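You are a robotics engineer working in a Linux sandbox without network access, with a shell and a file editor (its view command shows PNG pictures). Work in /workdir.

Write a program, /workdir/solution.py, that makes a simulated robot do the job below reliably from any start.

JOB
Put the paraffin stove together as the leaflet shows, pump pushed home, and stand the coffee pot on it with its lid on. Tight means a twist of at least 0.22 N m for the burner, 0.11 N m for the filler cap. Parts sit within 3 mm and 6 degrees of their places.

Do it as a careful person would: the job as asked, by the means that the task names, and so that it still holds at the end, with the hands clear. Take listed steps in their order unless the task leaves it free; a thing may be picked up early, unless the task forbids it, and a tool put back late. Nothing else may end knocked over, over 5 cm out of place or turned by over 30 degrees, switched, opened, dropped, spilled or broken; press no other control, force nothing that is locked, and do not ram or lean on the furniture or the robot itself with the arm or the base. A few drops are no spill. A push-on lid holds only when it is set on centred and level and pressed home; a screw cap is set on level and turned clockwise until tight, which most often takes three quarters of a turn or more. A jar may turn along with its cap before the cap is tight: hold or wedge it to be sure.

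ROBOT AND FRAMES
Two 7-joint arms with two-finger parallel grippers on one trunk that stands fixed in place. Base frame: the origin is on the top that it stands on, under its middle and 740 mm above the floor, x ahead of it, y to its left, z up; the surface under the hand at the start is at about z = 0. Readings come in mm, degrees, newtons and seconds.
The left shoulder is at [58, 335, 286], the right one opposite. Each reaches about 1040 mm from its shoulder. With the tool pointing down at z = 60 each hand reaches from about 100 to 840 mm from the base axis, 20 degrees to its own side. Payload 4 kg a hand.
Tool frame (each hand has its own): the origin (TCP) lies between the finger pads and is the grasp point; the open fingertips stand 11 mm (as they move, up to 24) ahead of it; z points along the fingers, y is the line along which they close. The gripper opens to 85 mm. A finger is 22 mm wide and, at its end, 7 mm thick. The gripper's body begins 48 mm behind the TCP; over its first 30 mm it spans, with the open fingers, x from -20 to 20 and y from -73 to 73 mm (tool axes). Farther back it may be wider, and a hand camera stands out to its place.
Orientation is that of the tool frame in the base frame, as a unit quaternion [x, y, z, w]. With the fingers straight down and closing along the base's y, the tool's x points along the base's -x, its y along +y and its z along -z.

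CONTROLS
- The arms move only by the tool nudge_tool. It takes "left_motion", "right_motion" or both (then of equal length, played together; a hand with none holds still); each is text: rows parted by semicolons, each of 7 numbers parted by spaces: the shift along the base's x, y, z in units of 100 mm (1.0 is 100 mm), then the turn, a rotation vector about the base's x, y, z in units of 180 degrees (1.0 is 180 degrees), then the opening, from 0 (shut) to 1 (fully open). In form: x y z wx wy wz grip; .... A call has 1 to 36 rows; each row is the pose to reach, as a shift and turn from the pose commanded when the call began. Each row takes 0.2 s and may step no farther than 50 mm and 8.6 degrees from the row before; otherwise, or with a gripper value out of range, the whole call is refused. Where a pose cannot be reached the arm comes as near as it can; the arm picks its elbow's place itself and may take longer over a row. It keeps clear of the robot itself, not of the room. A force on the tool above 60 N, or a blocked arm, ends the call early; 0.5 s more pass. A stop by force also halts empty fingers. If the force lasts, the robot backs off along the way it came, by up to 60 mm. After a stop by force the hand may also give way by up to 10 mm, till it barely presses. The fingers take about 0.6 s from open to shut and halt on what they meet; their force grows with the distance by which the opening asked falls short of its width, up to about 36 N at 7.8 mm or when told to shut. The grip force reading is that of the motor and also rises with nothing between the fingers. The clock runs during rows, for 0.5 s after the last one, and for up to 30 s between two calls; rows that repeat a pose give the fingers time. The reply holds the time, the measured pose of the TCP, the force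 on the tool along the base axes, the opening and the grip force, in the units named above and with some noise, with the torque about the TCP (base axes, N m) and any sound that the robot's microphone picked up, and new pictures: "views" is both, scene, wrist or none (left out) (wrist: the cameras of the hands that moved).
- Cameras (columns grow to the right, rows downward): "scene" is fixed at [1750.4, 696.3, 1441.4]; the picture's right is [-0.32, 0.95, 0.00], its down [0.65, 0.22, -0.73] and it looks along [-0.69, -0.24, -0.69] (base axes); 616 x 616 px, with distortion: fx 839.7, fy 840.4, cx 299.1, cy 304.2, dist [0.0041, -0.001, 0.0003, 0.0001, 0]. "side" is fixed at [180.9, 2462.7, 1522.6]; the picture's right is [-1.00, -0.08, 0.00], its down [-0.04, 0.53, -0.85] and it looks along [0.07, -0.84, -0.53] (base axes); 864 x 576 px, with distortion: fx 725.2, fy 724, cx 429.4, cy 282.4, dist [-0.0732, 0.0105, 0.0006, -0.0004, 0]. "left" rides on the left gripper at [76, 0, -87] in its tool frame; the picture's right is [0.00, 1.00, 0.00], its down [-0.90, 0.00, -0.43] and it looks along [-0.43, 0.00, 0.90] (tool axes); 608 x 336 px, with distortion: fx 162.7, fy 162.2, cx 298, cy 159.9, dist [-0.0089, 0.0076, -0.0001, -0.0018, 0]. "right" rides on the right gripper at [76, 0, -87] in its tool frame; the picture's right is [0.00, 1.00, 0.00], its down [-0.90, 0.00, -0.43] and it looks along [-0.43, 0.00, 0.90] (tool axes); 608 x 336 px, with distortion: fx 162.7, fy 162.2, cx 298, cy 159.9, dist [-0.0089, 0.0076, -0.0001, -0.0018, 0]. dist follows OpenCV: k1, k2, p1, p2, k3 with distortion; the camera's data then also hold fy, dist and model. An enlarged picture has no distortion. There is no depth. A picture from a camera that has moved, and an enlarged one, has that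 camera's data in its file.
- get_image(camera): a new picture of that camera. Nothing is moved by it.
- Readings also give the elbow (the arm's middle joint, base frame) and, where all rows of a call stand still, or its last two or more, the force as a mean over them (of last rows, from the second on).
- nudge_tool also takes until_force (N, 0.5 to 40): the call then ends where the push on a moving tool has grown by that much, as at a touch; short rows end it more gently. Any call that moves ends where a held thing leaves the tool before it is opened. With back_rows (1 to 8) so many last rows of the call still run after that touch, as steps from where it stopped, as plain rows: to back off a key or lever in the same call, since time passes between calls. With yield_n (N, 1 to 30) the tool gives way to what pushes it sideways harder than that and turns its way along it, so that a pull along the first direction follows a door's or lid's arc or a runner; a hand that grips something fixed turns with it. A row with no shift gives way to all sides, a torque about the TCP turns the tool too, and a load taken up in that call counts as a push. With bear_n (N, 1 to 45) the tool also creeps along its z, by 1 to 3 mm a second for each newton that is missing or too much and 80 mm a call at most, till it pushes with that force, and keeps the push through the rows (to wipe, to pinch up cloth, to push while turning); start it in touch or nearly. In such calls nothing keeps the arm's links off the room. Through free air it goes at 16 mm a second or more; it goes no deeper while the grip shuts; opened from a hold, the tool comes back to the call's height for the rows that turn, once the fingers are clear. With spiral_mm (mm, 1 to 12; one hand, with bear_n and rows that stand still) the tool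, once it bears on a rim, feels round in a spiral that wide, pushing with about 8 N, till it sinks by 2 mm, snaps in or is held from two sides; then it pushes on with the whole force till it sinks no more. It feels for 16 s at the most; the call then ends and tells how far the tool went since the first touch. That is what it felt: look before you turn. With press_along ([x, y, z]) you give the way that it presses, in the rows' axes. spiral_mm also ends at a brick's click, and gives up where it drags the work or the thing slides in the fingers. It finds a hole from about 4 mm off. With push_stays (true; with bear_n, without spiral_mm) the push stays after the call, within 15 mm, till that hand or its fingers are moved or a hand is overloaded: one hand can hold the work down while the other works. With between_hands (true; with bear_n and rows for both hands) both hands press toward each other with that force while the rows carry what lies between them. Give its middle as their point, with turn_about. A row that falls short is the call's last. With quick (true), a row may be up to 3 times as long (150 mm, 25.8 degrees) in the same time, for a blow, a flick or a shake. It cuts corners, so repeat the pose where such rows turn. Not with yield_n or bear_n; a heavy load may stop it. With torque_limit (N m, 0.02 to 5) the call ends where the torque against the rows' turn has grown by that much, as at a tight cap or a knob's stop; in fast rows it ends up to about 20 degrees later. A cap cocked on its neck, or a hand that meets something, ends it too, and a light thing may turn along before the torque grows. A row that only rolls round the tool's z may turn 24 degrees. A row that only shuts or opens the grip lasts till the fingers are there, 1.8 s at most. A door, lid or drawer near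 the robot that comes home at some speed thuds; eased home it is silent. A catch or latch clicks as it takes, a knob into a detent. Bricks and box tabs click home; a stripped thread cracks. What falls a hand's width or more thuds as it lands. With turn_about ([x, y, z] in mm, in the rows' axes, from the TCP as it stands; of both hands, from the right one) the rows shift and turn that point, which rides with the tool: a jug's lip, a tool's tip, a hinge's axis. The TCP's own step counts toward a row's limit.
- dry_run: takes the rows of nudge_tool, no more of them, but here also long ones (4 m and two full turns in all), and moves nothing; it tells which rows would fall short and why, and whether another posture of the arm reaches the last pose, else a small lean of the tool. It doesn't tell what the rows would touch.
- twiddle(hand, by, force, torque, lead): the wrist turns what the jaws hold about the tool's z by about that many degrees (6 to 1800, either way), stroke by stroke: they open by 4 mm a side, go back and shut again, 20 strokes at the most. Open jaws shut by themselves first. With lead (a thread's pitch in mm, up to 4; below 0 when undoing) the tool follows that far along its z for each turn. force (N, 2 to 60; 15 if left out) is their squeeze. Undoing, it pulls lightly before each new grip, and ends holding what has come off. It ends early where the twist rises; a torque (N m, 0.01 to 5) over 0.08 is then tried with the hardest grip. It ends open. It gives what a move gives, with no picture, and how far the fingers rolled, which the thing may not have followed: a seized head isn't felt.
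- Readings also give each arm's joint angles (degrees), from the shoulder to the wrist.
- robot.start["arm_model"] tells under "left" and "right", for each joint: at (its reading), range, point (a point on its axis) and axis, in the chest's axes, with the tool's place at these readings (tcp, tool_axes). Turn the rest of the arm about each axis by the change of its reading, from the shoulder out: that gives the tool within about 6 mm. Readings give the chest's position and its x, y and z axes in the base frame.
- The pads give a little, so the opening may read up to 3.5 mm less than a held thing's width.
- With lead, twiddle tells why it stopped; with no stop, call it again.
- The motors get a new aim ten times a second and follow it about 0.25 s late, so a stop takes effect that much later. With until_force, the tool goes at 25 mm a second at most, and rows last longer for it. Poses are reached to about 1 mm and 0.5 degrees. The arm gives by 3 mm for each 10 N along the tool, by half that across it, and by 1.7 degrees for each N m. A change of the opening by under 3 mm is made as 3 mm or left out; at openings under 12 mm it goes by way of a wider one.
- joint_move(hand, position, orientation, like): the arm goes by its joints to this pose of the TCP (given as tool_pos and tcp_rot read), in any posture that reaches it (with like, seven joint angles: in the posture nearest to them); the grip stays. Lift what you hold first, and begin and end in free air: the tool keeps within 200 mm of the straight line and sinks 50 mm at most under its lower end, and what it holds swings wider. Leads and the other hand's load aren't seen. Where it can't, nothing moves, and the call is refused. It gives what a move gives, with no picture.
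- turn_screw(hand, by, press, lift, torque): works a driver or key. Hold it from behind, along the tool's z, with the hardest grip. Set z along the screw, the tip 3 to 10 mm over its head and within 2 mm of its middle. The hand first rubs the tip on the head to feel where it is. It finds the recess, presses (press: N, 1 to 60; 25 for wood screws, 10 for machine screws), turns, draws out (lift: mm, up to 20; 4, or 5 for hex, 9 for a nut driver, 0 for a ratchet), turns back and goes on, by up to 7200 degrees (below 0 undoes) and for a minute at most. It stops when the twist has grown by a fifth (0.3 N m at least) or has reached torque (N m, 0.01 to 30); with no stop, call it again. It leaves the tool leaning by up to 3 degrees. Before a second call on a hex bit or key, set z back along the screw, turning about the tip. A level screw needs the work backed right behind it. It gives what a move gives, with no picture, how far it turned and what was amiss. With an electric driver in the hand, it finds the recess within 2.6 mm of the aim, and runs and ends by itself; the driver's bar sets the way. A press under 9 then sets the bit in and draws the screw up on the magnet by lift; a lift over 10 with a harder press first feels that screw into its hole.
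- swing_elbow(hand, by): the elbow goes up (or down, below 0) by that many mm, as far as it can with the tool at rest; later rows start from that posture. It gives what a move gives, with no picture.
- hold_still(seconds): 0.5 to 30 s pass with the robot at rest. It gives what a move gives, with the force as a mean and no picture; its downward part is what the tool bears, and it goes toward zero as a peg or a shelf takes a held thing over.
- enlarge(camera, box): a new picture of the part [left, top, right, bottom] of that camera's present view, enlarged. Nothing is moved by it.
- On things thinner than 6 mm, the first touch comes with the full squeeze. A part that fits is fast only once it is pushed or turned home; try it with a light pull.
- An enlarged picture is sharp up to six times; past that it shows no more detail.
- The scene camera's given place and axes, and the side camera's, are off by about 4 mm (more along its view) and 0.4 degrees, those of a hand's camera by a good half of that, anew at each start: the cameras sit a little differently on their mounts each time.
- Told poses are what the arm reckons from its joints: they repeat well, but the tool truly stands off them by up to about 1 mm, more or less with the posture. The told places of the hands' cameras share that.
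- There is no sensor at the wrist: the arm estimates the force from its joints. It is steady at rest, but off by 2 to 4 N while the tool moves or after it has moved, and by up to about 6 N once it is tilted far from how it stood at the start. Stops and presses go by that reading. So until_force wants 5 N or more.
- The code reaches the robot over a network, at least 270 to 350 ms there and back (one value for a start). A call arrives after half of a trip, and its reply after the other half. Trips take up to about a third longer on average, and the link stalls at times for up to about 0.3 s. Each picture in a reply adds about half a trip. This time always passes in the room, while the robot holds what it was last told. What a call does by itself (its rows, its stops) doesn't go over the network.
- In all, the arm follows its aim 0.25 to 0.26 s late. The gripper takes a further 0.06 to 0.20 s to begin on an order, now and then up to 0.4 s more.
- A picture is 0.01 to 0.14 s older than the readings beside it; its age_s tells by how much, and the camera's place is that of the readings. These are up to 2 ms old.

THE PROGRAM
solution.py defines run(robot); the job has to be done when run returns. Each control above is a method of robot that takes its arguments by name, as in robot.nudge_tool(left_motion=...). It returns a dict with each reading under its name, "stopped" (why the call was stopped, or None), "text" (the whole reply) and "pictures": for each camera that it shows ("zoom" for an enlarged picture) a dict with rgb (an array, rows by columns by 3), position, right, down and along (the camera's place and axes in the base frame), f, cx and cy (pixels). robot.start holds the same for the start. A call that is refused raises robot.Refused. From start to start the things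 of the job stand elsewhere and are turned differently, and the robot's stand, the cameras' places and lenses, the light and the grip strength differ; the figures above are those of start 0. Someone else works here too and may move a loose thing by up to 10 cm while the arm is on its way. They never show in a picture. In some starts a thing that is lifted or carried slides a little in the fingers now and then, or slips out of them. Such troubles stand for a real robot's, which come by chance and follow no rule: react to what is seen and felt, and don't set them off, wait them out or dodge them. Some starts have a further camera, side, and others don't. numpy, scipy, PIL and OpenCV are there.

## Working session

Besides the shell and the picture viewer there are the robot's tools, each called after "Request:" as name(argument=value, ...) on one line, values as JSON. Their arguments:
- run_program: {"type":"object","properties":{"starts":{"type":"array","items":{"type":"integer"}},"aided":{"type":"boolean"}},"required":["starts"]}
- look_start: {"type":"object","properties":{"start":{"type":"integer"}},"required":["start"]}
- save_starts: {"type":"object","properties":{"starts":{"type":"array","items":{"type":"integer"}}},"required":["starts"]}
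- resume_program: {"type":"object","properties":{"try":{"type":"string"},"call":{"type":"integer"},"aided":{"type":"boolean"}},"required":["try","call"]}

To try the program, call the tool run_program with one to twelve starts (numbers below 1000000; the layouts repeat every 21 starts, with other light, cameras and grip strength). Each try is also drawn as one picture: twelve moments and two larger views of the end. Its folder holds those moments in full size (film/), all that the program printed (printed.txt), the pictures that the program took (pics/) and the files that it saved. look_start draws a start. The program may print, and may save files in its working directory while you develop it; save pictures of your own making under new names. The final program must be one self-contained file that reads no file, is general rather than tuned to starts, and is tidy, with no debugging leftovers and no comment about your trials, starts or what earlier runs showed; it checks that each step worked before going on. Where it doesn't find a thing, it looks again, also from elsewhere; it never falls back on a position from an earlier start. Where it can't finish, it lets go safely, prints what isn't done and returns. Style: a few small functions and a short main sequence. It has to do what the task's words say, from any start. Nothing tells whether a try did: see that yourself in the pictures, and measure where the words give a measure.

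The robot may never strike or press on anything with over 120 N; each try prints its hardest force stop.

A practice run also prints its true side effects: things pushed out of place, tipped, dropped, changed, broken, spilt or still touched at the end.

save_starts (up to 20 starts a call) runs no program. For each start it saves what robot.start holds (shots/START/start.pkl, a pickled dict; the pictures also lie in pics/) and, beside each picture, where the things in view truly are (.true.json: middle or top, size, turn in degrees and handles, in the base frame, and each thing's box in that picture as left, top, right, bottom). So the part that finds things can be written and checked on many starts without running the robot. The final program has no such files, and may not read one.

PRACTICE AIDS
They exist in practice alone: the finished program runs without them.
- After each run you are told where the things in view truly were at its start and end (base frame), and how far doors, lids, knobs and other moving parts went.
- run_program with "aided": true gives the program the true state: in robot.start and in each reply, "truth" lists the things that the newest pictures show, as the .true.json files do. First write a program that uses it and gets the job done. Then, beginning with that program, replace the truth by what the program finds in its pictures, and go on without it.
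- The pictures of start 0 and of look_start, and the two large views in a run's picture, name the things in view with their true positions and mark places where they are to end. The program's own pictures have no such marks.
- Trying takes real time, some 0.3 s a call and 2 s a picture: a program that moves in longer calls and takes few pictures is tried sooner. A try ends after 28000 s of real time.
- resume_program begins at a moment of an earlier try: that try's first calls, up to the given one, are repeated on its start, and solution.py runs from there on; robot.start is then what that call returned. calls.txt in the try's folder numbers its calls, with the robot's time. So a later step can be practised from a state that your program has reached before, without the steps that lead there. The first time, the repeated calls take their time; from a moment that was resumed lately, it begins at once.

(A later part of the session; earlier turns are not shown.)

```bash
cd /workdir && cat dev/vision.py dev/parts.py dev/look.py
```

```text
# ---------------------------------------------------------------- fitting shapes to pictures

class View:
    """An enlarged picture from a hand's camera; mount is that camera's correction (shared, 4 x 4)."""

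    def __init__(self, picture, mount):
        axes = np.c_[picture["right"], picture["down"], picture["along"]]
        self.told = frame(picture["position"], Rot.from_matrix(axes).as_matrix())
        self.mount, self.f, self.centre = mount, picture["f"], np.array([picture["cx"], picture["cy"]])
        self.rgb, self.size = picture["rgb"], np.array(picture["rgb"].shape[1::-1])
        self.lab = cv2.GaussianBlur(cv2.cvtColor(np.float32(self.rgb) / 255, cv2.COLOR_RGB2Lab), (0, 0), 0.7)
        self.blockers, self.overlooked = [], []

    @property
    def pose(self):
        return self.told @ self.mount

    def project(self, points):
        local = apply(inv(self.pose), points)
        return self.centre + self.f * local[..., :2] / np.maximum(local[..., 2:], 1)

    def within(self, pixels, margin=3):
        return ((pixels > margin) & (pixels < self.size - 1 - margin)).all(-1)

    def open_pixels(self):
        """A mask of the pixels that lie inside the picture's border and away from the pieces that are to be overlooked."""
        mask = np.zeros(self.size[::-1], np.uint8)
        mask[2:-2, 2:-2] = 1
        for piece in self.overlooked:
            cv2.fillConvexPoly(mask, cv2.convexHull(np.int32(self.project(piece).clip(-1e4, 1e4))), 0)
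        return cv2.erode(mask, np.ones((11, 11)))

    def clear(self, points):
        """Which points are in the picture and not behind something known."""
        clear = self.within(self.project(points))
        for shape, pose in self.blockers:
            clear[clear] = ~shape.hides(apply(inv(pose), self.pose[:3, 3]), apply(inv(pose), points[clear]))
        return clear


def pick_from(image, pixels):
    """Interpolated values of an image at an array (n, m, 2) of pixels."""
    return cv2.remap(image, np.float32(pixels), None, cv2.INTER_LINEAR, borderMode=cv2.BORDER_REPLICATE)


class Trace:
    """The edge points of a shape in one view, and the picture's edges near each of them."""

    def __init__(self, shape, pose, view, reach):
        eye = apply(inv(pose), view.pose[:3, 3])
        index, outline = shape.edges(eye)
        keep = view.clear(apply(pose, shape.points[index]))
        index, outline = index[keep], outline[keep]
        self.view, self.local = view, shape.points[index]
        world = apply(pose, self.local)
        self.pixels = view.project(world)
        self.scale = view.f / max(30, apply(inv(view.pose), pose[:3, 3])[2])
        step = view.project(apply(pose, self.local + 0.1 * shape.tangents[index])) - self.pixels
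        self.tangent = unit(step)
        self.normal = self.tangent[:, ::-1] * [1, -1]
        self.weight = shape.length[index] * norm(step, axis=1) * 10 / self.scale * np.where(outline, 1, 0.5)
        self.offsets = self.strength = np.zeros((0, 1))
        if len(index):
            self.find_edges(int(reach * self.scale) + 3)

    def find_edges(self, half):
        s = np.arange(-half, half + 1.0)
        line = self.pixels[:, None] + s[:, None] * self.normal[:, None]
        lab = sum(pick_from(self.view.lab, line + k * self.tangent[:, None]) for k in (-2, -1, 0, 1, 2)) / 5
        g = norm(lab[:, 2:] - lab[:, :-2], axis=2) / 2
        before, here, after = g[:, :-2], g[:, 1:-1], g[:, 2:]
        peak = (here > before) & (here >= after)
        self.offsets = s[2:-2] + 0.5 * (before - after) / np.minimum(before - 2 * here + after, -1e-6) * peak
        self.strength = peak * here ** 2 / (here ** 2 + 1.5 ** 2) * (0.7 + 0.3 * here / (here + 5))

    def residuals(self, pose, sigma):
        """Distance (px) from each point to the edges near it, and how well each is matched (0 to 1)."""
        moved = ((self.view.project(apply(pose, self.local)) - self.pixels) * self.normal).sum(1)
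        gap = self.offsets - moved[:, None]
        near = self.strength * np.exp(-0.5 * (gap / max(0.8, sigma * self.scale)) ** 2)
        return (near * gap).sum(1) / (near.sum(1) + 1e-9), near.max(1)

    def slopes(self, pose):
        """How the points move along their normals with a twist of the shape, and of the camera."""
        camera = self.view.pose
        p = apply(inv(camera) @ pose, self.local)
        g = np.c_[self.normal, -(self.normal * p[:, :2]).sum(1) / p[:, 2]] * self.view.f / p[:, 2:]
        h = g @ camera[:3, :3].T @ pose[:3, :3]
        return np.c_[h, np.cross(self.local, h)], -np.c_[g, np.cross(p, g)]


def refine(shape, pose, views, spread, reach=2.0, about=None, mount=None, play=0):
    """Fits a pose to the views; spread is how far (mm, degrees) each of its six freedoms may be off, in its own axes
    or in those of the pose "about". With mount, that camera correction is fitted as well, within about play mm.
    Gives the pose and the share of its edges that were found."""
    spread = np.r_[spread, np.multiply([1, 1, 1, 0.1, 0.1, 0.1], play)]
    axes = np.eye(12)
    if about is not None:
        own = inv(about) @ pose
        axes[:3, :3] = axes[3:6, 3:6] = own[:3, :3]
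        axes[:3, 3:6] = np.cross(own[:3, 3], own[:3, :3].T).T
    axes /= (spread * np.tile([1, 1, 1] + [np.pi / 180] * 3, 2) + 1e-5)[:, None]
    prior, total = axes.T @ axes, np.zeros(12)
    for start, end in ((reach / 2, reach / 4), (reach / 4, 0.2)):
        traces = [t for t in (Trace(shape, pose, view, 2.5 * start) for view in views) if len(t.local)]
        for sigma in np.geomspace(start, end, 8):
            H, b = prior, -prior @ total
            for trace in traces:
                gap, match = trace.residuals(pose, sigma)
                J = np.hstack(trace.slopes(pose))
                w = trace.weight * match / (match + 0.2) / (3 * trace.scale * max(sigma, 0.3)) ** 2
                H, b = H + J.T @ (J * w[:, None]), b + J.T @ (w * gap)
            step = np.linalg.solve(H, b)
            total += step
            pose = twisted(pose, step[:6])
            if mount is not None:
                mount[:] = twisted(mount, step[6:])
    found = sum(t.weight @ t.residuals(pose, 0.4)[1] for t in traces)
    return pose, found / (sum(t.weight.sum() for t in traces) + 10)


def evidence(shape, pose, views):
    """How much more of the shape's edges the views show than they would by chance (mm)."""
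    traces = (Trace(shape, pose, view, 1.5) for view in views)
    return sum(t.weight @ (t.residuals(pose, 0.4)[1] - 0.25) for t in traces if len(t.local))


def edge_maps(view, blur):
    """For each of eight directions, how clear an edge runs that way within blur pixels of each pixel."""
    lab = cv2.GaussianBlur(view.lab, (0, 0), max(0.3, blur / 4))
    gx, gy = (cv2.Sobel(lab, cv2.CV_32F, dx, 1 - dx) / 8 for dx in (1, 0))
    xx, yy, xy = (gx * gx).sum(2), (gy * gy).sum(2), (gx * gy).sum(2)
    power, across = np.hypot(xx - yy, 2 * xy), np.arctan2(2 * xy, xx - yy)
    strength = power / (power + 1.5 ** 2) * (0.7 + 0.3 * power / (power + 25))
    strength *= (power > 0.5 * cv2.dilate(power, np.ones((3, 3)))) * view.open_pixels()
    disc = cv2.getStructuringElement(cv2.MORPH_ELLIPSE, (2 * round(blur) + 1,) * 2)
    maps = np.array([cv2.dilate(strength * np.maximum(0, -np.cos(across - k * np.pi / 4)) ** 3, disc) for k in range(8)], np.float32)
    maps -= 0.5 * np.roll(maps, 4, 0)
    return np.array([cv2.GaussianBlur(m, (0, 0), blur / 2) for m in maps])


def matches(shape, poses, view, maps, count):
    """How well about count of the shape's edge points lie on edges of the view, in each of many poses."""
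    scores, middles = np.zeros(len(poses)), poses[:, :3, :3] @ np.float32(shape.middle) + poses[:, :3, 3]
    near = np.flatnonzero(view.within(view.project(middles), -shape.radius * view.f / max(30, view.pose[2, 3] - middles[0, 2])))
    local = np.float32(inv(view.pose)) @ np.float32(poses[near])
    eyes = -np.einsum("nji,nj->ni", local[:, :3, :3], local[:, :3, 3])
    keys = np.round(6 * unit(eyes - shape.middle)) @ [1, 20, 400]
    order = np.argsort(keys)
    for group in np.split(order, np.flatnonzero(np.diff(keys[order])) + 1) if len(near) else ():
        index = shape.sample(keys[group[0]], eyes[group[len(group) // 2]], count)
        for part in np.array_split(group, 1 + len(group) * count // 50000):
            R = local[part, :3, :3].reshape(-1, 3)
            p, t = ((R @ np.float32(a[index].T)).reshape(len(part), 3, -1) for a in (shape.points, shape.tangents))
            p += local[part, :3, 3:]
            u, v = p[:, 0] / np.maximum(p[:, 2], 1), p[:, 1] / np.maximum(p[:, 2], 1)
            way = np.rint(np.arctan2(t[:, 1] - v * t[:, 2], t[:, 0] - u * t[:, 2]) * (8 / np.pi)).astype(int) % 8
            u, v = (np.clip(np.rint(view.f * w + float(c)), 0, int(n) - 1).astype(int) for w, c, n in zip((u, v), view.centre, view.size))
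            scores[near[part]] = maps[way, v, u].mean(1)
    return scores


def search(shape, poses, views, slack, number):
    """That number of unlike poses which suit the views best, from many that lie about slack mm apart."""
    maps = []
    for view in views:
        distance = np.median(norm(poses[:, :3, 3] - view.pose[:3, 3], axis=1))
        maps.append(edge_maps(view, max(1, 0.5 * slack * view.f / distance)))
    for count, kept in ((24, max(1500, len(poses) // 15)), (150, 1500)):
        scores = sum(matches(shape, poses, view, m, count) for view, m in zip(views, maps))
        poses = poses[np.argsort(-scores)[:kept]]
    marks, best = poses[:, :3, :3] @ shape.marks.T + poses[:, :3, 3:], []
    while len(poses) and len(best) < number:
        best.append(poses[0])
        unlike = norm(marks - marks[0], axis=1).max(1) > 2 * slack
        poses, marks = poses[unlike], marks[unlike]
    return best


def home_in(shape, pose, views):
    """A pose above the table that suits the views, found by ever finer random moves from a rough guess."""
    random, poses, count = np.random.default_rng(0), [pose], 6000
    for slack in (8, 8, 5, 3, 2):
        steps = slack * random.uniform(0.5, 4, (count, 1)) * random.normal(size=(2, count, 3))
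        moves = np.tile(np.eye(4), (count, 1, 1))
        moves[:, :3, 3], moves[:, :3, :3] = steps[0], Rot.from_rotvec(steps[1] * 1.5 / shape.radius).as_matrix()
        poses = product(np.array(poses), frame(shape.middle) @ moves @ frame(-shape.middle))
        poses[:, 2, 3] = np.maximum(poses[:, 2, 3], -(poses[:, 2, :3] @ thinned(shape.corners, 8).T).min(1))
        poses = search(shape, poses, views, slack, 5)
    return refine(shape, poses[0], views, np.full(6, 4), 3, frame(apply(poses[0], shape.middle)))[0]
# ---------------------------------------------------------------- the stove's parts (mm)

SOCKETS = [turn(Z, angle) @ shift(91.1) for angle in (60, 180, 300)]
FILLER_STUD = shift(-24, -46)
SPINS = np.array([turn(Z, angle) for angle in range(0, 360, 15)])
TUBE = shift(z=38) @ turn(Y, 90)


def tank_shape():
    """The pump's tube points along x."""
    body = lathe((75.3, 5.4), (82.3, 21.1), (82.3, 46.5), (76.4, 60.8), (58, 70), (10, 77), n=48)
    centre = [lathe((8.7, 70), (8.7, 90.3)), lathe((5, 90.3), (5, 102.5), (4, 103.5), n=16)]
    filler = [lathe((11, 65), (11, 77.5)), lathe((5, 77.5), (5, 87), (4, 88), n=16)]
    pieces = [body, *centre, *(apply(FILLER_STUD, piece) for piece in filler), apply(TUBE, lathe((11.1, 70), (11.1, 94.3)))]
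    pieces += [apply(socket, box(-8.3, 8.3, -5.3, 5.3, 2.3, 57.9)) for socket in SOCKETS]
    return Shape(pieces, [apply(TUBE, lathe((10, 94.31))), *(apply(socket, oblong(-6.6, 6.6, -3.5, 3.5, 57.9)) for socket in SOCKETS)])


def turned_shape(*profiles, rims=(), step=1):
    """A round thing, from the profiles of its pieces and the (radius, height) of further rims."""
    sides = 48 if max(profiles[0])[0] > 50 else 32
    return Shape([lathe(*profile, n=sides) for profile in profiles], [lathe(rim)[::1 if rim[1] else -1] for rim in rims], step, symmetric=True)


def pump_shape():
    """From the leather at the origin along z to the knob."""
    return turned_shape([(6.9, 0), (6.9, 10.4)], [(2.4, 10.4), (2.4, 78.5)], [(4.7, 50.6), (6.9, 56.6), (6.9, 67)],
                        [(11.4, 67), (11.4, 74.5)], [(8.3, 78.5), (9.8, 80), (9.8, 94.5), (8.3, 96)])


def burner_shape():
    return turned_shape([(10.3, 0), (10.3, 15)], [(23.5, 35.7), (23.5, 43.8)], [(23.5, 43.8), (23.5, 50)],
                        [(7, 40), (7, 55.8), (5.6, 58)], rims=[(21.5, 50)])


def leg_shape():
    """The foot is at the origin and the arm points along -x."""
    return Shape([plate([(-4.8, 0), (4.8, 0), (4.8, 164), (-1.9, 164), (-4.8, 159)], 3.8),
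                  plate([(-55.9, 148.7), (-55.9, 156.2), (0, 156.2), (0, 145.6)], 3.4),
                  plate([(-11.4, 146.3), (-4.6, 138.8), (0, 150), (-11.4, 150)], 3.0),
                  plate([(-6.8, 156), (-1.9, 163.8), (0, 156)], 3.0)], step=1)


def pot_shape():
    """The handle points along x."""
    handle = [(44, 0, 76.1), (86.3, 0, 78.6), (93.6, 0, 45.7), (87.9, 0, 33.5), (58, 0, 23.7)]
    spout = [((-58, 0, 30), 9.3), ((-77.2, 0, 47.7), 7.4), ((-83, 0, 73), 5.4), ((-95.5, 0, 88.4), 4.3)]
    pieces = [lathe((55.2, 0), (60.6, 3.5), (60.6, 37), (40.4, 90), n=48)]
    pieces += [rod(a, b, 5) for a, b in zip(handle, handle[1:])] + [rod(a, b, ra, rb) for (a, ra), (b, rb) in zip(spout, spout[1:])]
    return Shape(pieces)


def lid_shape():
    return turned_shape([(38, 0), (38, 9.5)], [(44.1, 9.5), (44.1, 11), (30, 18), (8, 23)], [(4.5, 20), (4.5, 30)],
                        [(11, 30), (11, 37.9), (7.9, 41)])


def stand_shape():
    return Shape([box(-39.7, 39.7, -74.8, 74.8, 0, 10.3)] + [box(14.5, 34.5, y - 8.5, y + 8.5, 10.3, 44.5) for y in (-50, 0, 50)])


LEG_PLACES = [shift(23.9, y, 18) @ turn(Y, -3) for y in (-50, 0, 50)]
HOLDERS = {"leg stand": ("leg", LEG_PLACES), "pump rest": ("pump", [shift(-47, 0, 20) @ turn(Y, 90)])}
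IN_HOLDERS = [kind for kind, _ in HOLDERS.values()]
ON_THE_TABLE = ["tank", "pot", "ring", "leg stand", "lid", "pump rest", "peg", "spirit cup", "large cap", "filler cap", "burner", "small cap"]
CAPS = {"filler cap": 27, "spirit cup": 50.5, "small cap": 22, "large cap": 39.3}
TUMBLES = {"pump": [86 * X], "burner": [68 * X, 90 * X, 0 * X], "leg": [-71 * Y, 90 * Y, 90 * X, -90 * X],
           "ring": [0 * X, 180 * X], "lid": [0 * X, 140 * X, 180 * X], **{kind: [0 * X, 90 * X, 180 * X] for kind in CAPS}}
SHAPES = {
    "tank": tank_shape(), "pump": pump_shape(), "burner": burner_shape(), "leg": leg_shape(), "pot": pot_shape(), "lid": lid_shape(),
    "filler cap": turned_shape([(13.3, 0), (13.55, 9), (13.55, 17.2), (5, 18)], rims=[(7.1, 0)]),
    "spirit cup": turned_shape([(25.2, 0), (25.2, 13.7)], rims=[(22.3, 13.7), (5.4, 0)]),
    "small cap": turned_shape([(11, 0), (11, 19), (10, 20.1)], rims=[(10, 20.11), (8.5, 0)]),
    "large cap": turned_shape([(19.6, 0), (19.6, 22.5), (18, 26.2), (3, 28)], rims=[(16.4, 0)]),
    "ring": turned_shape([(80.3, 0), (80.3, 8), (78.3, 10)], rims=[(36, 10), (36, 0)], step=1.5),
    "peg": turned_shape([(27.2, 0), (27.2, 10.2)], [(4.5, 10.2), (4.5, 22)]),
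    "leg stand": stand_shape(),
    "pump rest": Shape([box(-50, 50, -20, 20, 0, 5)]),
    "leaflet": Shape([np.vstack([oblong(-210, 210, -97, -95, 0), oblong(-210, 210, 46, 48, 265)])], step=6),
    "leaflet's room": Shape([np.vstack([oblong(-222, 222, -112, -60, 0), oblong(-222, 222, 35, 60, 270)])], step=50),
    "table": Shape([box(-700, 700, -440, 440, -1, 0)], step=15),
}


class Thing:
    """Something on the table or on the stove. It is lost while its pose is only a guess."""

    def __init__(self, kind, pose=None):
        self.kind, self.shape, self.lost, self.dropped = kind, SHAPES[kind], pose is None, False
        self.rest_at(self.tumbles[0] if self.lost else pose)

    def rest_at(self, pose):
        self.pose, self.level, self.rest = pose, pose[2, 3], pose

    def fell(self, obstacles):
        """Takes it to have dropped straight down: back to where it was, or onto whatever is below."""
        if norm((self.pose - self.rest)[:2, 3]) < 15:
            self.pose = self.rest
        else:
            while self.skin[:, 2].min() > 0 and obstacles.query(self.skin)[0].min() > 3:
                self.pose = shift(z=-2) @ self.pose
        self.rest_at(self.pose)
        self.lost = self.dropped = True
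        return Failed(f"the {self.kind} slipped out of the fingers")

    def missed(self):
        self.lost = True
        return Failed(f"the {self.kind} is not where it was")

    @property
    def corners(self):
        return apply(self.pose, self.shape.corners)

    @property
    def skin(self):
        """Points on its surface; while it is lost, also where it last rested."""
        return np.vstack([apply(pose, self.shape.skin) for pose in (self.pose, self.rest)[:1 + self.lost]])

    @property
    def middle(self):
        return apply(self.pose, self.shape.middle)

    @property
    def tumbles(self):
        """The poses in which it may come to lie on the table, apart from its turn about the vertical."""
        return [self.shape.lying(tip) for tip in TUMBLES.get(self.kind, [0 * X])]

    @property
    def next_rest(self):
        """How it is to be put down next: upright if it can stand, else much as it lay."""
        return max(self.tumbles, key=lambda rest: rest[2, :3] @ self.rest[2, :3]) if self.kind in IN_HOLDERS else np.eye(4)

    def variants(self, pose):
        """The poses in which the thing is the same as in this one."""
        level = turn(Z, np.degrees(np.arctan2(pose[2, 1], pose[2, 0])) * (tilt(pose) > 20))
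        return pose @ level @ SPINS if self.shape.symmetric else pose[None]
# ---------------------------------------------------------------- keeping track of things

SEEN, FOUND, SURE = 0.28, 0.34, 0.45
STANDING, LYING, FREE = (3, 3, 0.5, 0, 0, 3), (2, 2, 1, 2, 2, 3), (3, 3, 3, 4, 4, 4)
HELD, HELD_FLAT = (4, 1, 3, 1, 5, 1), (4, 0, 3, 0, 5, 0)


def among_things(cell, thing, views):
    """The views, with the other things as what may hide this one."""
    views = [copy(view) for view in views]
    for view in views:
        others = [t for t in cell.things if t is not thing and not t.lost and view.within(view.project(t.corners), -30).any()]
        view.blockers = view.blockers + [(t.shape, t.pose) for t in others]
    return views


def locate(cell, thing, views, guess, moves, spread, about):
    """Fits the thing to the views, from the guess and from the best of its moves, which lie about 2 mm apart.
    The moves and the spread are in the axes of the pose "about". Gives its score, or 0 if it isn't seen."""
    views = among_things(cell, thing, views)
    starts = [guess] + search(thing.shape, about @ moves @ inv(about) @ guess, views, 2, 3)
    fits = [refine(thing.shape, pose, views, spread, 3, about) for pose in starts]
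    pose, score = max(fits, key=lambda fit: fit[1] + 0.02 * (fit is fits[0]))
    if thing.dropped and thing.kind in (*CAPS, "ring") and all(hand.held is not thing for hand in cell.hands):
        flipped = refine(thing.shape, pose @ thing.shape.flip, views, spread, 3, about)
        log("   evidence", pose[2, 2].round(1), round(evidence(thing.shape, pose, views)), round(evidence(thing.shape, flipped[0], views)))  # dev
        pose, score = max((pose, score), flipped, key=lambda fit: evidence(thing.shape, fit[0], views))
    log(f"   located {thing.kind} {score:.2f} {show(pose)} moved {show(inv(thing.pose) @ pose)}", np.round([f[1] for f in fits], 2))  # dev
    keep(thing.kind, views, [(thing.shape, pose)])  # dev
    if score < SEEN:
        return 0
    thing.pose = pose
    return score


def recheck(cell, thing, views):
    """Finds a thing close to where it stood. Gives whether it is there."""
    upright = tilt(thing.pose) < 1
    turnable = not (upright and thing.shape.symmetric)
    spread = np.multiply(STANDING if upright else LYING, [1, 1, 1, 1, 1, turnable])
    guess = shift(z=thing.level - thing.pose[2, 3]) @ thing.pose
    score = locate(cell, thing, views, guess, product(grid(14, 14), turns(Z, 12 * turnable, 2)), spread, frame(thing.middle))
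    thing.pose = thing.shape.grounded(thing.pose)
    return score > 0


def look_in_hand(hand, views):
    """Finds how the held thing has slid and turned between the pads; the first view is the hand's own. Gives whether it is seen."""
    thing, tool, before = hand.held, views[0].pose @ inv(hand.camera @ hand.mount), hand.held.pose
    guess, spread = (tool @ hand.as_taken, HELD_FLAT) if thing.kind == "leg" and hand.width < 6 else (before, HELD)
    moves = product(grid(x=14, z=14), turns(Y, 24, 1.5 if thing.kind in IN_HOLDERS else 4))
    score = locate(hand.cell, thing, views, guess, moves, spread, tool)
    if score < FOUND:
        moves = product(grid(18, 4, 30), product(turns(X, 12, 4), turns(Y, 32, 4)))
        score = locate(hand.cell, thing, views, thing.pose, moves, FREE, tool)
    hand.in_hand = inv(hand.pose) @ thing.pose
    if max(apart(inv(hand.pose) @ before @ inv(hand.in_hand), np.eye(4))) > 10:
        raise Failed(f"the {thing.kind} has slid in the fingers")
    return score > 0


def calibrate(hand, lookouts):
    """Finds how the camera truly sits on the hand, from views of the tank from near and far."""
    cell, tank, views = hand.cell, hand.cell.the("tank"), []
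    hand.other.park()
    for slant in (35, 35, 35, 10):
        if hand.go_see(tank.middle, 290, slant, views, [tank]):
            views.append(hand.zoom(tank.corners))
    far = [view for some in lookouts for view in some if view.mount is hand.mount and view.clear(tank.corners).any()]
    both, fits = among_things(cell, tank, views + far), []
    for hand.mount[:] in grid(4, 4, step=4):
        pose, = search(tank.shape, tank.pose @ product(grid(14, 14), turns(Z, 3, 1.5)), views or far, 8, 1)
        for reach in (8, 4, 2):
            pose, score = refine(tank.shape, pose, both, (3, 3, 0, 0, 0, 2), reach, mount=hand.mount, play=3)
        fits.append((score, pose, hand.mount.copy()))
    score, tank.pose, hand.mount[:] = max(fits, key=lambda fit: fit[0])
    log("   fits", np.round([f[0] for f in fits], 2))  # dev
    log("   mount", show(hand.mount), "tank", show(tank.pose), round(score, 2), len(both))  # dev
    keep("cal", views[:4], [(tank.shape, tank.pose)])  # dev


def watch(hand, thing, base, point, busy=None):
    """Views of the thing from this hand and, from the side, from the other. With both, the base is found anew and
    each camera's view is brought into line with it."""
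    cell, other, points = hand.cell, hand.other, np.vstack([thing.corners, point])
    if other.duty != "watching" and not other.go_see(point, 260, 55, (), [thing, base], unit(np.cross(Z, hand.pose[:3, 1])), busy):
        return [hand.zoom(points)]
    other.duty = "watching"
    pairs = [[h.zoom(points), h.zoom(base.corners)] for h in (hand, other)]
    if not recheck(cell, base, sum(pairs, [])):
        raise base.missed()
    for pair in pairs:
        pair[0].mount = pair[1].mount = pair[0].mount.copy()
        refine(base.shape, base.pose, among_things(cell, base, pair), np.zeros(6), mount=pair[0].mount, play=0.7)
    return [pair[0] for pair in pairs]
```

```bash
cd /workdir && cat dev/find.py dev/plan.py
```

```text
# ---------------------------------------------------------------- finding things

Fit = namedtuple("Fit", "score pose marks lookout")
LOOKOUTS = [(-40, 0, 0, 75, 0, 105, 0), (-15, 15, 0, 45, 0, 100, 0), (5, -5, 0, 60, 0, 105, 0)]
SWINGS = (0, 35, -20, 60, 18)


def look_round(cell, swing):
    """Views of the table from high up: for each lookout the whole picture, then enlarged parts of it."""
    lookouts, ground = [], (shift(500) @ grid(580, 860, step=20))[:, :3, 3]
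    for hand in cell.hands:
        hand.take_posture(hand.raised(hand.posture, 500))
        hand.set_grip(0 if hand.held else FULL)
    for hand in cell.hands:
        hand.other.park()
        for bearing, *joints in LOOKOUTS:
            posture = np.array([hand.outward * (bearing + swing), *joints])
            room = hand.clearance(posture[None], cell.obstacles(extra=hand.other.body_points()), load=True)
            if room > 20 and hand.take_posture(posture):
                eye = (hand.pose @ hand.camera)[:3, 3]
                lookouts.append([hand.picture()] + hand.mosaic(ground[norm((ground - eye)[:, :2], axis=1) < 0.9 * eye[2]]))
    return lookouts


def placings(shape, rest, places, slack):
    """The resting pose in all turns about the vertical, with the shape's middle over each of the places."""
    count = 1 if shape.symmetric and tilt(rest) < 5 else int(4 * shape.radius / slack)
    rest = frame(apply(rest, shape.middle) * [-1, -1, 0]) @ rest
    return product(np.float32(places), np.float32([turn(Z, 360 * i / count) @ rest for i in range(count)]))


def ranked(fits, tolerance):
    """The poses of unlike fits, in the order of the votes that they get from the lookouts."""
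    fits, tally = sorted(fits, key=lambda fit: fit.score), []
    while fits:
        alike = [norm(fit.marks - fits[-1].marks, axis=1).max() < tolerance for fit in fits]
        votes = {fit.lookout: max(0, fit.score - 0.25) for fit in compress(fits, alike)}
        tally.append((sum(votes.values()), fits[-1].pose))
        fits = list(compress(fits, np.logical_not(alike)))
    log("   votes", np.sort([v for v, _ in tally])[::-1][:4].round(2))  # dev
    return [pose for votes, pose in sorted(tally, key=lambda entry: -entry[0]) if votes > 0.1]


def detect(cell, shape, rests, lookouts, near=0 * X, within=np.inf):
    """The poses in which the shape seems to lie on the table within that distance of a point, the likeliest first."""
    slack, fits = 0.8 * shape.radius ** 0.5, []
    places = cell.table @ grid(700, 440, step=slack) if cell.table is not None else shift(300) @ grid(600, 600, step=slack)
    places = places[norm(places[:, :2, 3] - near[:2], axis=1) < within]
    known = [apply(t.pose, piece) for t in cell.things if not t.lost and t.kind not in ("ring", "pump rest") for piece in t.shape.pieces]
    if cell.table is not None and shape.radius < 200:
        rim = apply(cell.table, oblong(-700, 700, -440, 440, 0))
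        known += [piece for a, b in zip(rim, np.roll(rim, 1, 0)) for piece in np.linspace([a, (29 * a + b) / 30], [(a + 29 * b) / 30, b], 30)]
    for number, views in enumerate(lookouts):
        views = among_things(cell, None, views)
        for view in views:
            view.overlooked = view.overlooked + known
        for rest in rests:
            in_sight = np.any([view.clear(places[:, :3, 3] + apply(rest, shape.middle)[2] * Z) for view in views], 0)
            spread = (slack, slack, 0, 0, 0, 8) if tilt(rest) < 5 else (slack, slack, 3, 8, 8, 8)
            for pose in search(shape, placings(shape, rest, places[in_sight], slack), views, slack, 3) if in_sight.any() else ():
                pose, score = refine(shape, exact(pose), views, spread, 1.5 * slack, frame(apply(pose, shape.middle)))
                fits.append(Fit(score, pose, apply(pose, shape.marks), number))
    DBG[:] = fits  # dev
    return ranked(fits, 12 + slack)


def close_views(cell, thing):
    """Two views of the place where the thing is thought to be; three of a dropped thing."""
    views = []
    for hand in sorted(cell.hands, key=lambda hand: (bool(hand.held), abs(norm((hand.shoulder - thing.middle)[:2]) - 450))):
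        for slant in (15, 40, 40)[len(views):2 + thing.dropped]:
            hand.other.park()
            if hand.go_see(thing.middle, 190 + thing.shape.radius, slant, views, [thing]):
                views.append(hand.zoom(thing.corners, 40 if thing.dropped else 20))
    return views


def plausible(cell, thing, pose):
    """Whether the thing can be in that pose: where it last was, or else above the table, mostly in the open,
    and with edges of its own rather than those of other things."""
    if norm(apply(pose, thing.shape.marks) - apply(thing.rest, thing.shape.marks), axis=1).max() < 15:
        return True
    points, others = apply(pose, thing.shape.skin), [t for t in cell.things if not t.lost and t is not thing]
    eye = points.mean(0) + 1000 * Z
    hidden = np.any([t.shape.hides(apply(inv(t.pose), eye), apply(inv(t.pose), points)) for t in others], 0)
    borrowed = cKDTree(np.vstack([apply(t.pose, t.shape.points) for t in others])).query(apply(pose, thing.shape.points))[0] < 4
    return points[:, 2].min() > -5 and hidden.mean() < 0.5 and borrowed.mean() < 0.45


def sharpen(cell, thing, guess, views):
    """The score and the pose of the thing's best fit near the guess; a leg's straight post suits many edges, and counts for less."""
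    thing.pose = guess
    about = frame(thing.middle) @ turn(Z, np.degrees(np.arctan2(guess[1, 2], guess[0, 2])))
    if tilt(guess) < 1:
        moves, spread = product(grid(12, 12), turns(Z, 0 if thing.shape.symmetric else 180, 2.5)), (3, 3, 0, 0, 0, 3)
    else:
        moves, spread = product(grid(12, 12, 12), product(turns(Z, 15, 5), turns(Y, 20, 5))), FREE
    score = locate(cell, thing, views, guess, moves, spread, about) * (0.85 if thing.kind == "leg" else 1)
    return score * plausible(cell, thing, thing.pose), thing.shape.grounded(thing.pose)


def look_closely(cell, thing, guess):
    """Checks and sharpens a guess. A dropped thing may lean on others in any way, and a leg's post may have
    its arm at either end and to any side. Gives the score and the pose."""
    thing.pose, shape = guess, thing.shape
    if not (views := close_views(cell, thing)):
        return 0, guess
    fit, shown = sharpen(cell, thing, guess, views), among_things(cell, thing, views)

    def bettered(poses):
        poses = sorted((pose for pose in poses if plausible(cell, thing, pose)), key=lambda pose: -evidence(shape, pose, shown))
        fits = [fit] + [sharpen(cell, thing, shape.grounded(pose), views) for pose in poses[:1]]
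        return max(fits, key=lambda fit: evidence(shape, fit[1], shown) if fit[0] else -np.inf)

    if thing.dropped and fit[0] < SURE:
        fit = bettered(home_in(shape, pose @ spin, shown) for pose in (guess, guess @ shape.flip) for spin in SPINS[::24 if shape.symmetric else 6])
    if thing.dropped and thing.kind == "leg":
        rolls = product(turns(Z, 180, 3), grid(z=40))
        twins = [twin for pose in (fit[1], fit[1] @ shape.flip) for twin in search(shape, pose @ rolls, shown, 3, 3)]
        fit = bettered(refine(shape, twin, shown, FREE, 3, frame(apply(twin, shape.middle)))[0] for twin in twins)
    return fit


def confirm(cell, thing, guesses, enough=FOUND):
    """Settles on the best of the guesses for a thing, by close looks; without any good one it stays lost."""
    best, thing.lost = (0, thing.pose), True
    for guess in guesses:
        if best[0] < SURE:
            best = max(best, look_closely(cell, thing, guess), key=lambda option: option[0])
    thing.pose, thing.lost = thing.rest, best[0] < enough
    if not thing.lost:
        thing.rest_at(best[1])


def find_room(cell, pictures):
    """Finds the table and the leaflet; the wall stands behind the table's edge on the leaflet's side."""
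    for cell.table in detect(cell, SHAPES["table"], [np.eye(4)], pictures)[:1]:
        for pose in detect(cell, SHAPES["leaflet"], [np.eye(4)], pictures)[:1]:
            cell.things.insert(0, Thing("leaflet's room", pose))
            back = cell.table[:3, 1] * np.sign((inv(cell.table) @ pose)[1, 3])
            cell.wall = np.r_[back[:2], back @ cell.table[:3, 3] + 450]
            log("table", show(cell.table), "leaflet", show(pose), "wall", cell.wall)  # dev
            return True
    cell.table = None
    return False


def find_things(cell, things, lookouts, anyhow, within):
    """Looks for the things within that distance of where they last were: as they were set down and, if dropped or
    with anyhow, as they may have tumbled. The big ones are placed roughly before a hand goes near."""
    def guesses(thing):
        log("detect", thing.kind)  # dev
        rests = ([] if thing.dropped else [thing.rest]) + (thing.tumbles if thing.dropped or anyhow else [])
        return detect(cell, thing.shape, rests, lookouts, thing.middle, within)[:3]

    rough = {}
    for thing in things:
        if thing.shape.radius > 100 and (poses := guesses(thing)):
            rough[thing], thing.pose, thing.lost = poses, poses[0], False
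    for hand in cell.hands if cell.the("tank") in rough else ():
        calibrate(hand, lookouts)
    for thing in things:
        confirm(cell, thing, rough.get(thing) or guesses(thing))


def find_lost(cell, within=280):
    """Looks where a thing last was, then nearby, then all over the table from other lookouts each time, until nothing is lost."""
    for thing in cell.things:
        if thing.lost and cell.table is not None:
            confirm(cell, thing, [thing.pose], SURE)
    for swing in SWINGS:
        if lost := [thing for thing in cell.things if thing.lost]:
            lookouts = look_round(cell, swing if cell.wall is not None else -abs(swing) / 3)
            if cell.table is not None or find_room(cell, [views[:1] for views in lookouts]):
                find_things(cell, lost, [views[1:] for views in lookouts], swing != 0, np.inf if swing else within)
    if lost := [thing.kind for thing in cell.things if thing.lost]:
        raise Failed(f"not found: {', '.join(lost)}")


def survey(cell):
    """Finds everything on the table, the big things first."""
    cell.things = [Thing(kind) for kind in ON_THE_TABLE]
    for holder, (kind, places) in HOLDERS.items():
        cell.the(holder).shape = SHAPES[holder].joined(SHAPES[kind], *places)
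    find_lost(cell, np.inf)
    for holder, (kind, places) in HOLDERS.items():
        cell.the(holder).shape = SHAPES[holder]
        cell.things += [Thing(kind, cell.the(holder).pose @ place) for place in places]
DBG = []  # dev
# ---------------------------------------------------------------- choosing grasps

Grasp = namedtuple("Grasp", "pose width cost")
# What a hand does with a part, and how bad that is for each grasp: it fits it, sets it on a spot, or hands it over to another plan.
Plan = namedtuple("Plan", "cost hand spot after", defaults=(None, None))
LEANS = (0, -12, 12, -24, 24, -36, 36, -48, 48)
HOVER, NEAR, GAPE = 70, 42, 14
MEETINGS = product(shift(420, 0, 330) @ grid(y=80, step=80), product(product(SPINS, turns(Y, 75, 15)), SPINS @ turn(Y, 90)))


def pinches(width, places, leans=LEANS, depth=9, floor=-np.inf):
    """Grasps from above each place and closing along its y, leaned about that line. The fingers reach depth
    past the place, less where they would come below the floor."""
    grasps = []
    for place in places:
        for lean in leans:
            c, s = np.cos(np.radians(lean)), abs(np.sin(np.radians(lean)))
            rise = max(0, floor - (place[2, 3] - depth * c - 11 * s))
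            grasps.append(Grasp(shift(z=rise) @ place @ turn(Y, lean) @ DOWN @ shift(z=depth - fingertip(width)), width, (lean / 25) ** 2))
    return grasps


def both_ways(*places):
    return [place @ turn(Z, angle) for place in places for angle in (0, 180)]


def socket_holds(*sockets):
    """Grasps that hold the tank by a leg's socket, leaned away from it."""
    places = [socket @ shift(6, 0, 48) for socket in sockets]
    return [g._replace(pose=g.pose @ turn(Z, angle), cost=g.cost / 4) for g in pinches(10.6, places, range(0, 61, 12)) for angle in (0, 180)]


def pot_grasps():
    """By the rim, and from the side by the handle."""
    rim = [turn(Z, angle) @ shift(43, 0, 82) @ turn(Y, -20) @ turn(Z, 90) for angle in (60, 90, 120, 150, 210, 240, 270, 300)]
    handle = [shift(90.3, 0, 57) @ turn(Y, -14.4) @ turn(Z, angle) for angle in range(-90, 91, 15)]
    sideways = [g._replace(pose=g.pose @ turn(Z, angle), cost=6) for g in pinches(10.2, handle, (66, 78)) for angle in (0, 180)]
    return pinches(4, both_ways(*rim), depth=25) + sideways


def dearer(grasps, extra, pose=np.eye(4)):
    """The grasps as a second choice, moved by that pose."""
    return [Grasp(pose @ g.pose, g.width, g.cost + extra) for g in grasps]


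def leg_grasps():
    """By the knee, best with the camera on the outside, where it sees the foot; a fallen one by its arm or its post."""
    knee, post = shift(-3, 0, 150), [shift(z=z) for z in (35, 75, 115)]
    across = dearer(pinches(9.6, both_ways(turn(Z, 90)), range(-36, 37, 18), floor=-1), 3)
    across += pinches(9.6, both_ways(turn(Z, 90)), range(-36, 37, 18), floor=-7)
    grasps = dearer(pinches(4, [knee]), 3) + pinches(4, [knee @ turn(Z, 180)])
    grasps += dearer(pinches(4, both_ways(shift(-17, 0, 151)), (-60, -48, 48, 60)), 8)
    for place in post:
        grasps += dearer(across, 12, place @ turn(X, 90)) + dearer(across, 12, place @ turn(X, -90))
        grasps += dearer(pinches(4, both_ways(np.eye(4)), range(-36, 37, 18), 5, -3.5), 12, place @ turn(Y, 90))
        grasps += dearer(pinches(4, both_ways(np.eye(4)), range(-36, 37, 18), 5, -3.5), 12, place @ turn(Y, -90))
    return grasps


def either_end(kind, grasps):
    """The grasps, and the like of them for the thing upside down."""
    return grasps + dearer(grasps, 3, SHAPES[kind].flip)


def cap_grasps(kind, height, floor):
    """From above or below; one that lies on its side is taken by its lower half, or at a slant that also suits it upright."""
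    shape, width = SHAPES[kind], CAPS[kind]
    slanting = pinches(width, [frame(shape.middle)], (-60, -48, -36, 36, 48, 60), min(9, 0.6 * width - 11), 1.5)
    sideways = pinches(width, [shift(z=-1)], (-90, 90), 6) + pinches(width, [shift(z=1)], (-110, 110), 6)
    return either_end(kind, pinches(width, [shift(z=height)], floor=floor)) + dearer(slanting, 3) + [g._replace(cost=6) for g in sideways]


GRASPS = {
    "tank": pinches(17.8, shift(z=88) @ SPINS, LEANS[:5], floor=79),
    "pump": pinches(19.6, both_ways(shift(z=87) @ turn(Y, -90)), depth=7) + dearer(pinches(13.8, both_ways(shift(z=59) @ turn(Y, -90)), depth=5), 9),
    "filler cap": cap_grasps("filler cap", 12, 3),
    "spirit cup": cap_grasps("spirit cup", 10, 2),
    "burner": pinches(47, [shift(z=43)], LEANS + (-60, 60, -72, 72)) + dearer(pinches(20.6, [shift(z=4)], (-110, -90, -70, 70, 90, 110), 6), 0),
    "small cap": cap_grasps("small cap", 20, 9),
    "large cap": cap_grasps("large cap", 21, 10),
    "leg": leg_grasps(),
    "ring": either_end("ring", pinches(46, both_ways(shift(57) @ turn(Z, 90) @ shift(z=10)), floor=1.5)),
    "pot": pot_grasps(),
    "lid": pinches(22, [shift(z=35)], floor=25) + dearer(pinches(76, [np.eye(4)], floor=-8), 3, turn(X, 180)),
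}


def reaching(tools):
    """The poses that a hand passes as it comes to a grasp along its fingers."""
    return [tools @ shift(z=-back) for back in (HOVER, NEAR, 20, 8, 0)]


def lifting(tools):
    return reaching(tools) + [shift(z=25) @ tools, shift(z=60) @ tools]


def way_costs(hand, way, obstacles, opening):
    """How bad each of several ways is; way[k][i] is the k-th pose of the i-th of them."""
    stages = np.array([hand.inverse(poses) for poses in way])
    cost = np.max([hand.strain(postures) for postures in stages], 0) + (tilt(way[0]) / 45) ** 2
    cost[(np.ptp(stages, axis=0) > [50, 50, 50, 50, 50, 50, 150]).any(1) | (way[0][:, 2, 2] > -0.15)] = np.inf
    gap = np.where(np.isfinite(cost), 40.0, 0)
    for postures in stages[::-1]:
        if (ok := gap > 0.5).any():
            gap[ok] = np.minimum(gap[ok], hand.clearance(postures[ok], obstacles, opening))
    return np.where(gap > 0.5, cost + 6 / (1 + np.abs(gap)), np.inf)


def grasp_costs(hand, thing, pose, grasps, way, obstacles):
    """For each grasp on the thing in that pose: how bad it is along the way, and the best pose for the tool."""
    tools = product(thing.variants(pose), np.array([grasp.pose for grasp in grasps]))
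    cost, widths = np.zeros(len(tools)), np.resize([grasp.width for grasp in grasps], len(tools))
    for width in set(widths):
        cost[widths == width] = way_costs(hand, way(tools[widths == width]), obstacles, min(FULL, width + GAPE))
    cost = cost.reshape(-1, len(grasps)) + [grasp.cost for grasp in grasps]
    return cost.min(0), tools[cost.argmin(0) * len(grasps) + np.arange(len(grasps))]


def seat_costs(hand, thing, step, grasps):
    """For each grasp: how bad it is for the step, the tool's pose at the seat, and the other hand's grasp on the tank."""
    cell, base = hand.cell, hand.cell.the(step.base)
    goal, holds = base.pose @ step.seat, [(0, None)]

    def way(tools):
        poses = reaching(tools) + [frame(step.entry * part * goal[:3, 2]) @ tools for part in (0.5, 1)] + [hover(step, goal) @ tools]
        return poses + [tools @ turn(Z, angle) for angle in (40, 80, 120) if step.torque]

    if step.holds:
        cost, tools = grasp_costs(hand.other, base, base.pose, step.holds, reaching, cell.obstacles(thing))
        if step.torque:
            above = cKDTree(ball_points(chain(apply(goal, 150 * Z), apply(goal, 400 * Z), 75, 6)))
            cost += (40 - hand.other.clearance(hand.other.inverse(tools), above, GAPE)) / 10
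        holds = [(cost[i], step.holds[i]) for i in np.argsort(cost)[:6] if np.isfinite(cost[i])]
    best = [(np.inf, None, None)] * len(grasps)
    for hold_cost, hold in holds:
        holder = hold and hand.other.body_points(base.pose @ hold.pose, base.pose @ hold.pose @ shift(z=-HOVER))
        cost, tools = grasp_costs(hand, thing, goal, grasps, way, cell.obstacles(thing, extra=holder))
        if step.torque:
            cost[tilt(tools) > 5 + 30 * (hand.held is thing)] = np.inf
        best = [min(old, (c + hold_cost, tool, hold), key=lambda option: option[0]) for old, c, tool in zip(best, cost, tools)]
    return best


def hover(step, goal, height=32):
    """The shift from a seat to where the part waits before it."""
    return frame((step.entry + 7) * goal[:3, 2] + height * Z)


def free_spots(cell, thing, rest, number):
    """Poses in which the thing could be put on the table in that resting pose, clear of the others and among them."""
    hull = ConvexHull([t.middle[:2] for t in cell.things] + [hand.shoulder[:2] for hand in cell.hands])
    places = shift(380) @ grid(260, 420, step=20)
    places = places[(places[:, :2, 3] @ hull.equations[:, :2].T + hull.equations[:, 2]).max(1) < 0]
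    rest = frame(apply(rest, thing.shape.middle) * [-1, -1, 0] * (tilt(rest) > 5)) @ rest
    poses = product(places, (SPINS[:1] if thing.shape.symmetric and tilt(rest) < 5 else SPINS[::3]) @ rest)
    skin = thinned(thing.shape.skin, 15)
    room = cell.obstacles(thing).query(skin @ poses[:, :3, :3].transpose(0, 2, 1) + poses[:, None, :3, 3], distance_upper_bound=70)[0].min(1)
    order = np.argsort(norm(poses[:, :2, 3] - [380, 0], axis=1) / 12 - np.minimum(room, 60))
    poses = poses[order][room[order] > 15]
    return poses[np.sort(np.unique(np.c_[poses[:, :2, 3] // 100, poses[:, :2, 0].round(2)], axis=0, return_index=True)[1])][:number]


def grasp_now(hand):
    return [Grasp(inv(hand.in_hand), hand.width, 0)]


def pick_costs(cell, thing, pose):
    return {hand: grasp_costs(hand, thing, pose, GRASPS[thing.kind], lifting, cell.obstacles(thing)) for hand in cell.hands}


def fit_costs(cell, thing, step, grasps):
    return {hand: np.array([option[0] for option in seat_costs(hand, thing, step, grasps)]) for hand in cell.hands}


def all_round(thing):
    """The thing's grasps, for a round thing from four sides."""
    return [g for spin in SPINS[::6 if thing.shape.symmetric else 24] for g in dearer(GRASPS[thing.kind], 0, spin)]


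def sharing_costs(held, grasps):
    """For each of the grasps: how bad it is while the other hand holds the thing as well."""
    def room(grasp):
        stages = [(grasp.width, 0)] + [(min(FULL, grasp.width + GAPE), back) for back in (0, 15, 40)]
        spheres = np.vstack([hand_spheres(opening) - [0, 0, back, 0] for opening, back in stages])
        return np.c_[apply(grasp.pose, spheres[:, :3]), spheres[:, 3]]

    holder, spheres = cKDTree(ball_points(room(held))), np.array([room(grasp) for grasp in grasps])
    gap = (holder.query(spheres[..., :3], distance_upper_bound=80)[0] - spheres[..., 3] * np.where(spheres[..., 3] > 15, 1.3, 1)).min(1)
    return np.where(gap > 0.5, 25 + 10 / (1 + np.abs(gap)), np.inf)


def meeting(taker, costs):
    """How this hand best takes the thing from the other, given what each grasp costs later on, and where in the air."""
    giver, thing, options = taker.other, taker.other.held, []
    grasps, obstacles = all_round(thing), taker.cell.obstacles()
    costs = sharing_costs(*grasp_now(giver), grasps) + np.resize(costs, len(grasps))
    poses = MEETINGS @ frame(-thing.shape.middle)

    def offering(hand, grasp):
        far, near = (hand.inverse(tools) for tools in reaching(poses @ grasp.pose)[::4])
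        cost = hand.strain(far) + hand.strain(near) + np.abs(far - near).max(1) / 10 + beyond(hand.outward * (poses @ grasp.pose)[:, 1, 2], -0.5, 0.2)
        cost[np.isfinite(cost)] += 40 - hand.clearance(near[np.isfinite(cost)], obstacles)
        return cost

    offered = offering(giver, *grasp_now(giver))
    for i in np.argsort(costs)[:8]:
        cost = costs[i] + offered + offering(taker, grasps[i])
        options.append((cost.min(), grasps[i], poses[cost.argmin()]))
    cost, grasp, pose = min(options, key=lambda option: option[0])
    log("meeting", round(cost, 1), round(costs.min(), 1), show(pose))  # dev
    if not np.isfinite(cost):
        raise Failed(f"the {thing.kind} can't be handed over")
    return grasp, pose


def best_plan(thing, first, plans):
    """The best of the plans, with the grasp for it and the tool's pose."""
    plan = min(plans, key=lambda plan: (first[plan.hand][0] + plan.cost).min())
    cost = first[plan.hand][0] + plan.cost
    log("plan", thing.kind, plan.hand.side, round(cost.min(), 1), "grasp", cost.argmin(), "first", round(first[plan.hand][0][cost.argmin()], 1), "over" if plan.after else None if plan.spot is None else show(plan.spot))  # dev
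    if not np.isfinite(cost.min()):
        thing.lost = True
        raise Failed(f"neither hand can take the {thing.kind} to its place")
    return plan, GRASPS[thing.kind][cost.argmin()], first[plan.hand][1][cost.argmin()]


def choose(cell, thing, step):
    """How to take the thing for the step: straight there if that is handy, else by way of the table or of the other hand."""
    grasps = GRASPS[thing.kind]
    first, last = pick_costs(cell, thing, thing.pose), fit_costs(cell, thing, step, grasps)
    plans = [Plan(last[hand], hand) for hand in cell.hands]

    def worse_than(limit):
        return min((first[plan.hand][0] + plan.cost).min() for plan in plans) > limit

    for spot in free_spots(cell, thing, thing.next_rest, 16) if worse_than(40 if thing.kind in IN_HOLDERS else 8) else ():
        there = pick_costs(cell, thing, spot)
        onward = min((there[hand][0] + last[hand]).min() for hand in cell.hands)
        plans += [Plan(there[hand][0] + onward + 3, hand, spot) for hand in cell.hands]
    if worse_than(45):
        sharing = np.array([sharing_costs(held, all_round(thing)).reshape(-1, len(grasps)).min(0) for held in grasps])
        for _ in range(2):
            plans += [Plan((sharing + plan.cost).min(1), plan.hand.other, after=plan) for plan in plans]
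    return best_plan(thing, first, plans)


def trouble(cell, steps, limit=np.inf):
    """How awkward the steps that leave little choice of grasp are with the tank where it stands, counted up to the limit."""
    total, legs = 0, (thing for thing in cell.things if thing.kind == "leg")
    for step in steps:
        if (step.holds or step.kind == "leg") and total < limit:
            thing = cell.the(step.kind) if step.holds else next(legs)
            last = fit_costs(cell, thing, step, GRASPS[step.kind][:1 if step.torque else None])
            first = None if step.torque else pick_costs(cell, thing, thing.pose)
            cost = min(100, *((last[hand] + (first[hand][0] if first else 0)).min() for hand in cell.hands))
            total += cost if step.holds else max(0, cost - 8)
    return total


def choose_stand(cell, steps):
    """How to take the tank to a spot that is much handier for the steps, or None."""
    tank, plans, limit = cell.the("tank"), [], trouble(cell, steps) - 4
    log("trouble", round(limit + 4, 1))  # dev
    if limit < 8:
        return None
    here, first = tank.pose, pick_costs(cell, tank, tank.pose)
    for spot in free_spots(cell, tank, tank.next_rest, 48):
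        tank.pose = spot
        onward, there = trouble(cell, steps, limit), pick_costs(cell, tank, spot)
        for hand in cell.hands:
            if (cost := (first[hand][0] + there[hand][0]).min() + onward) < limit:
                plans, limit = [Plan(there[hand][0], hand, spot)], cost
    tank.pose = here
    return best_plan(tank, first, plans) if plans else None
```

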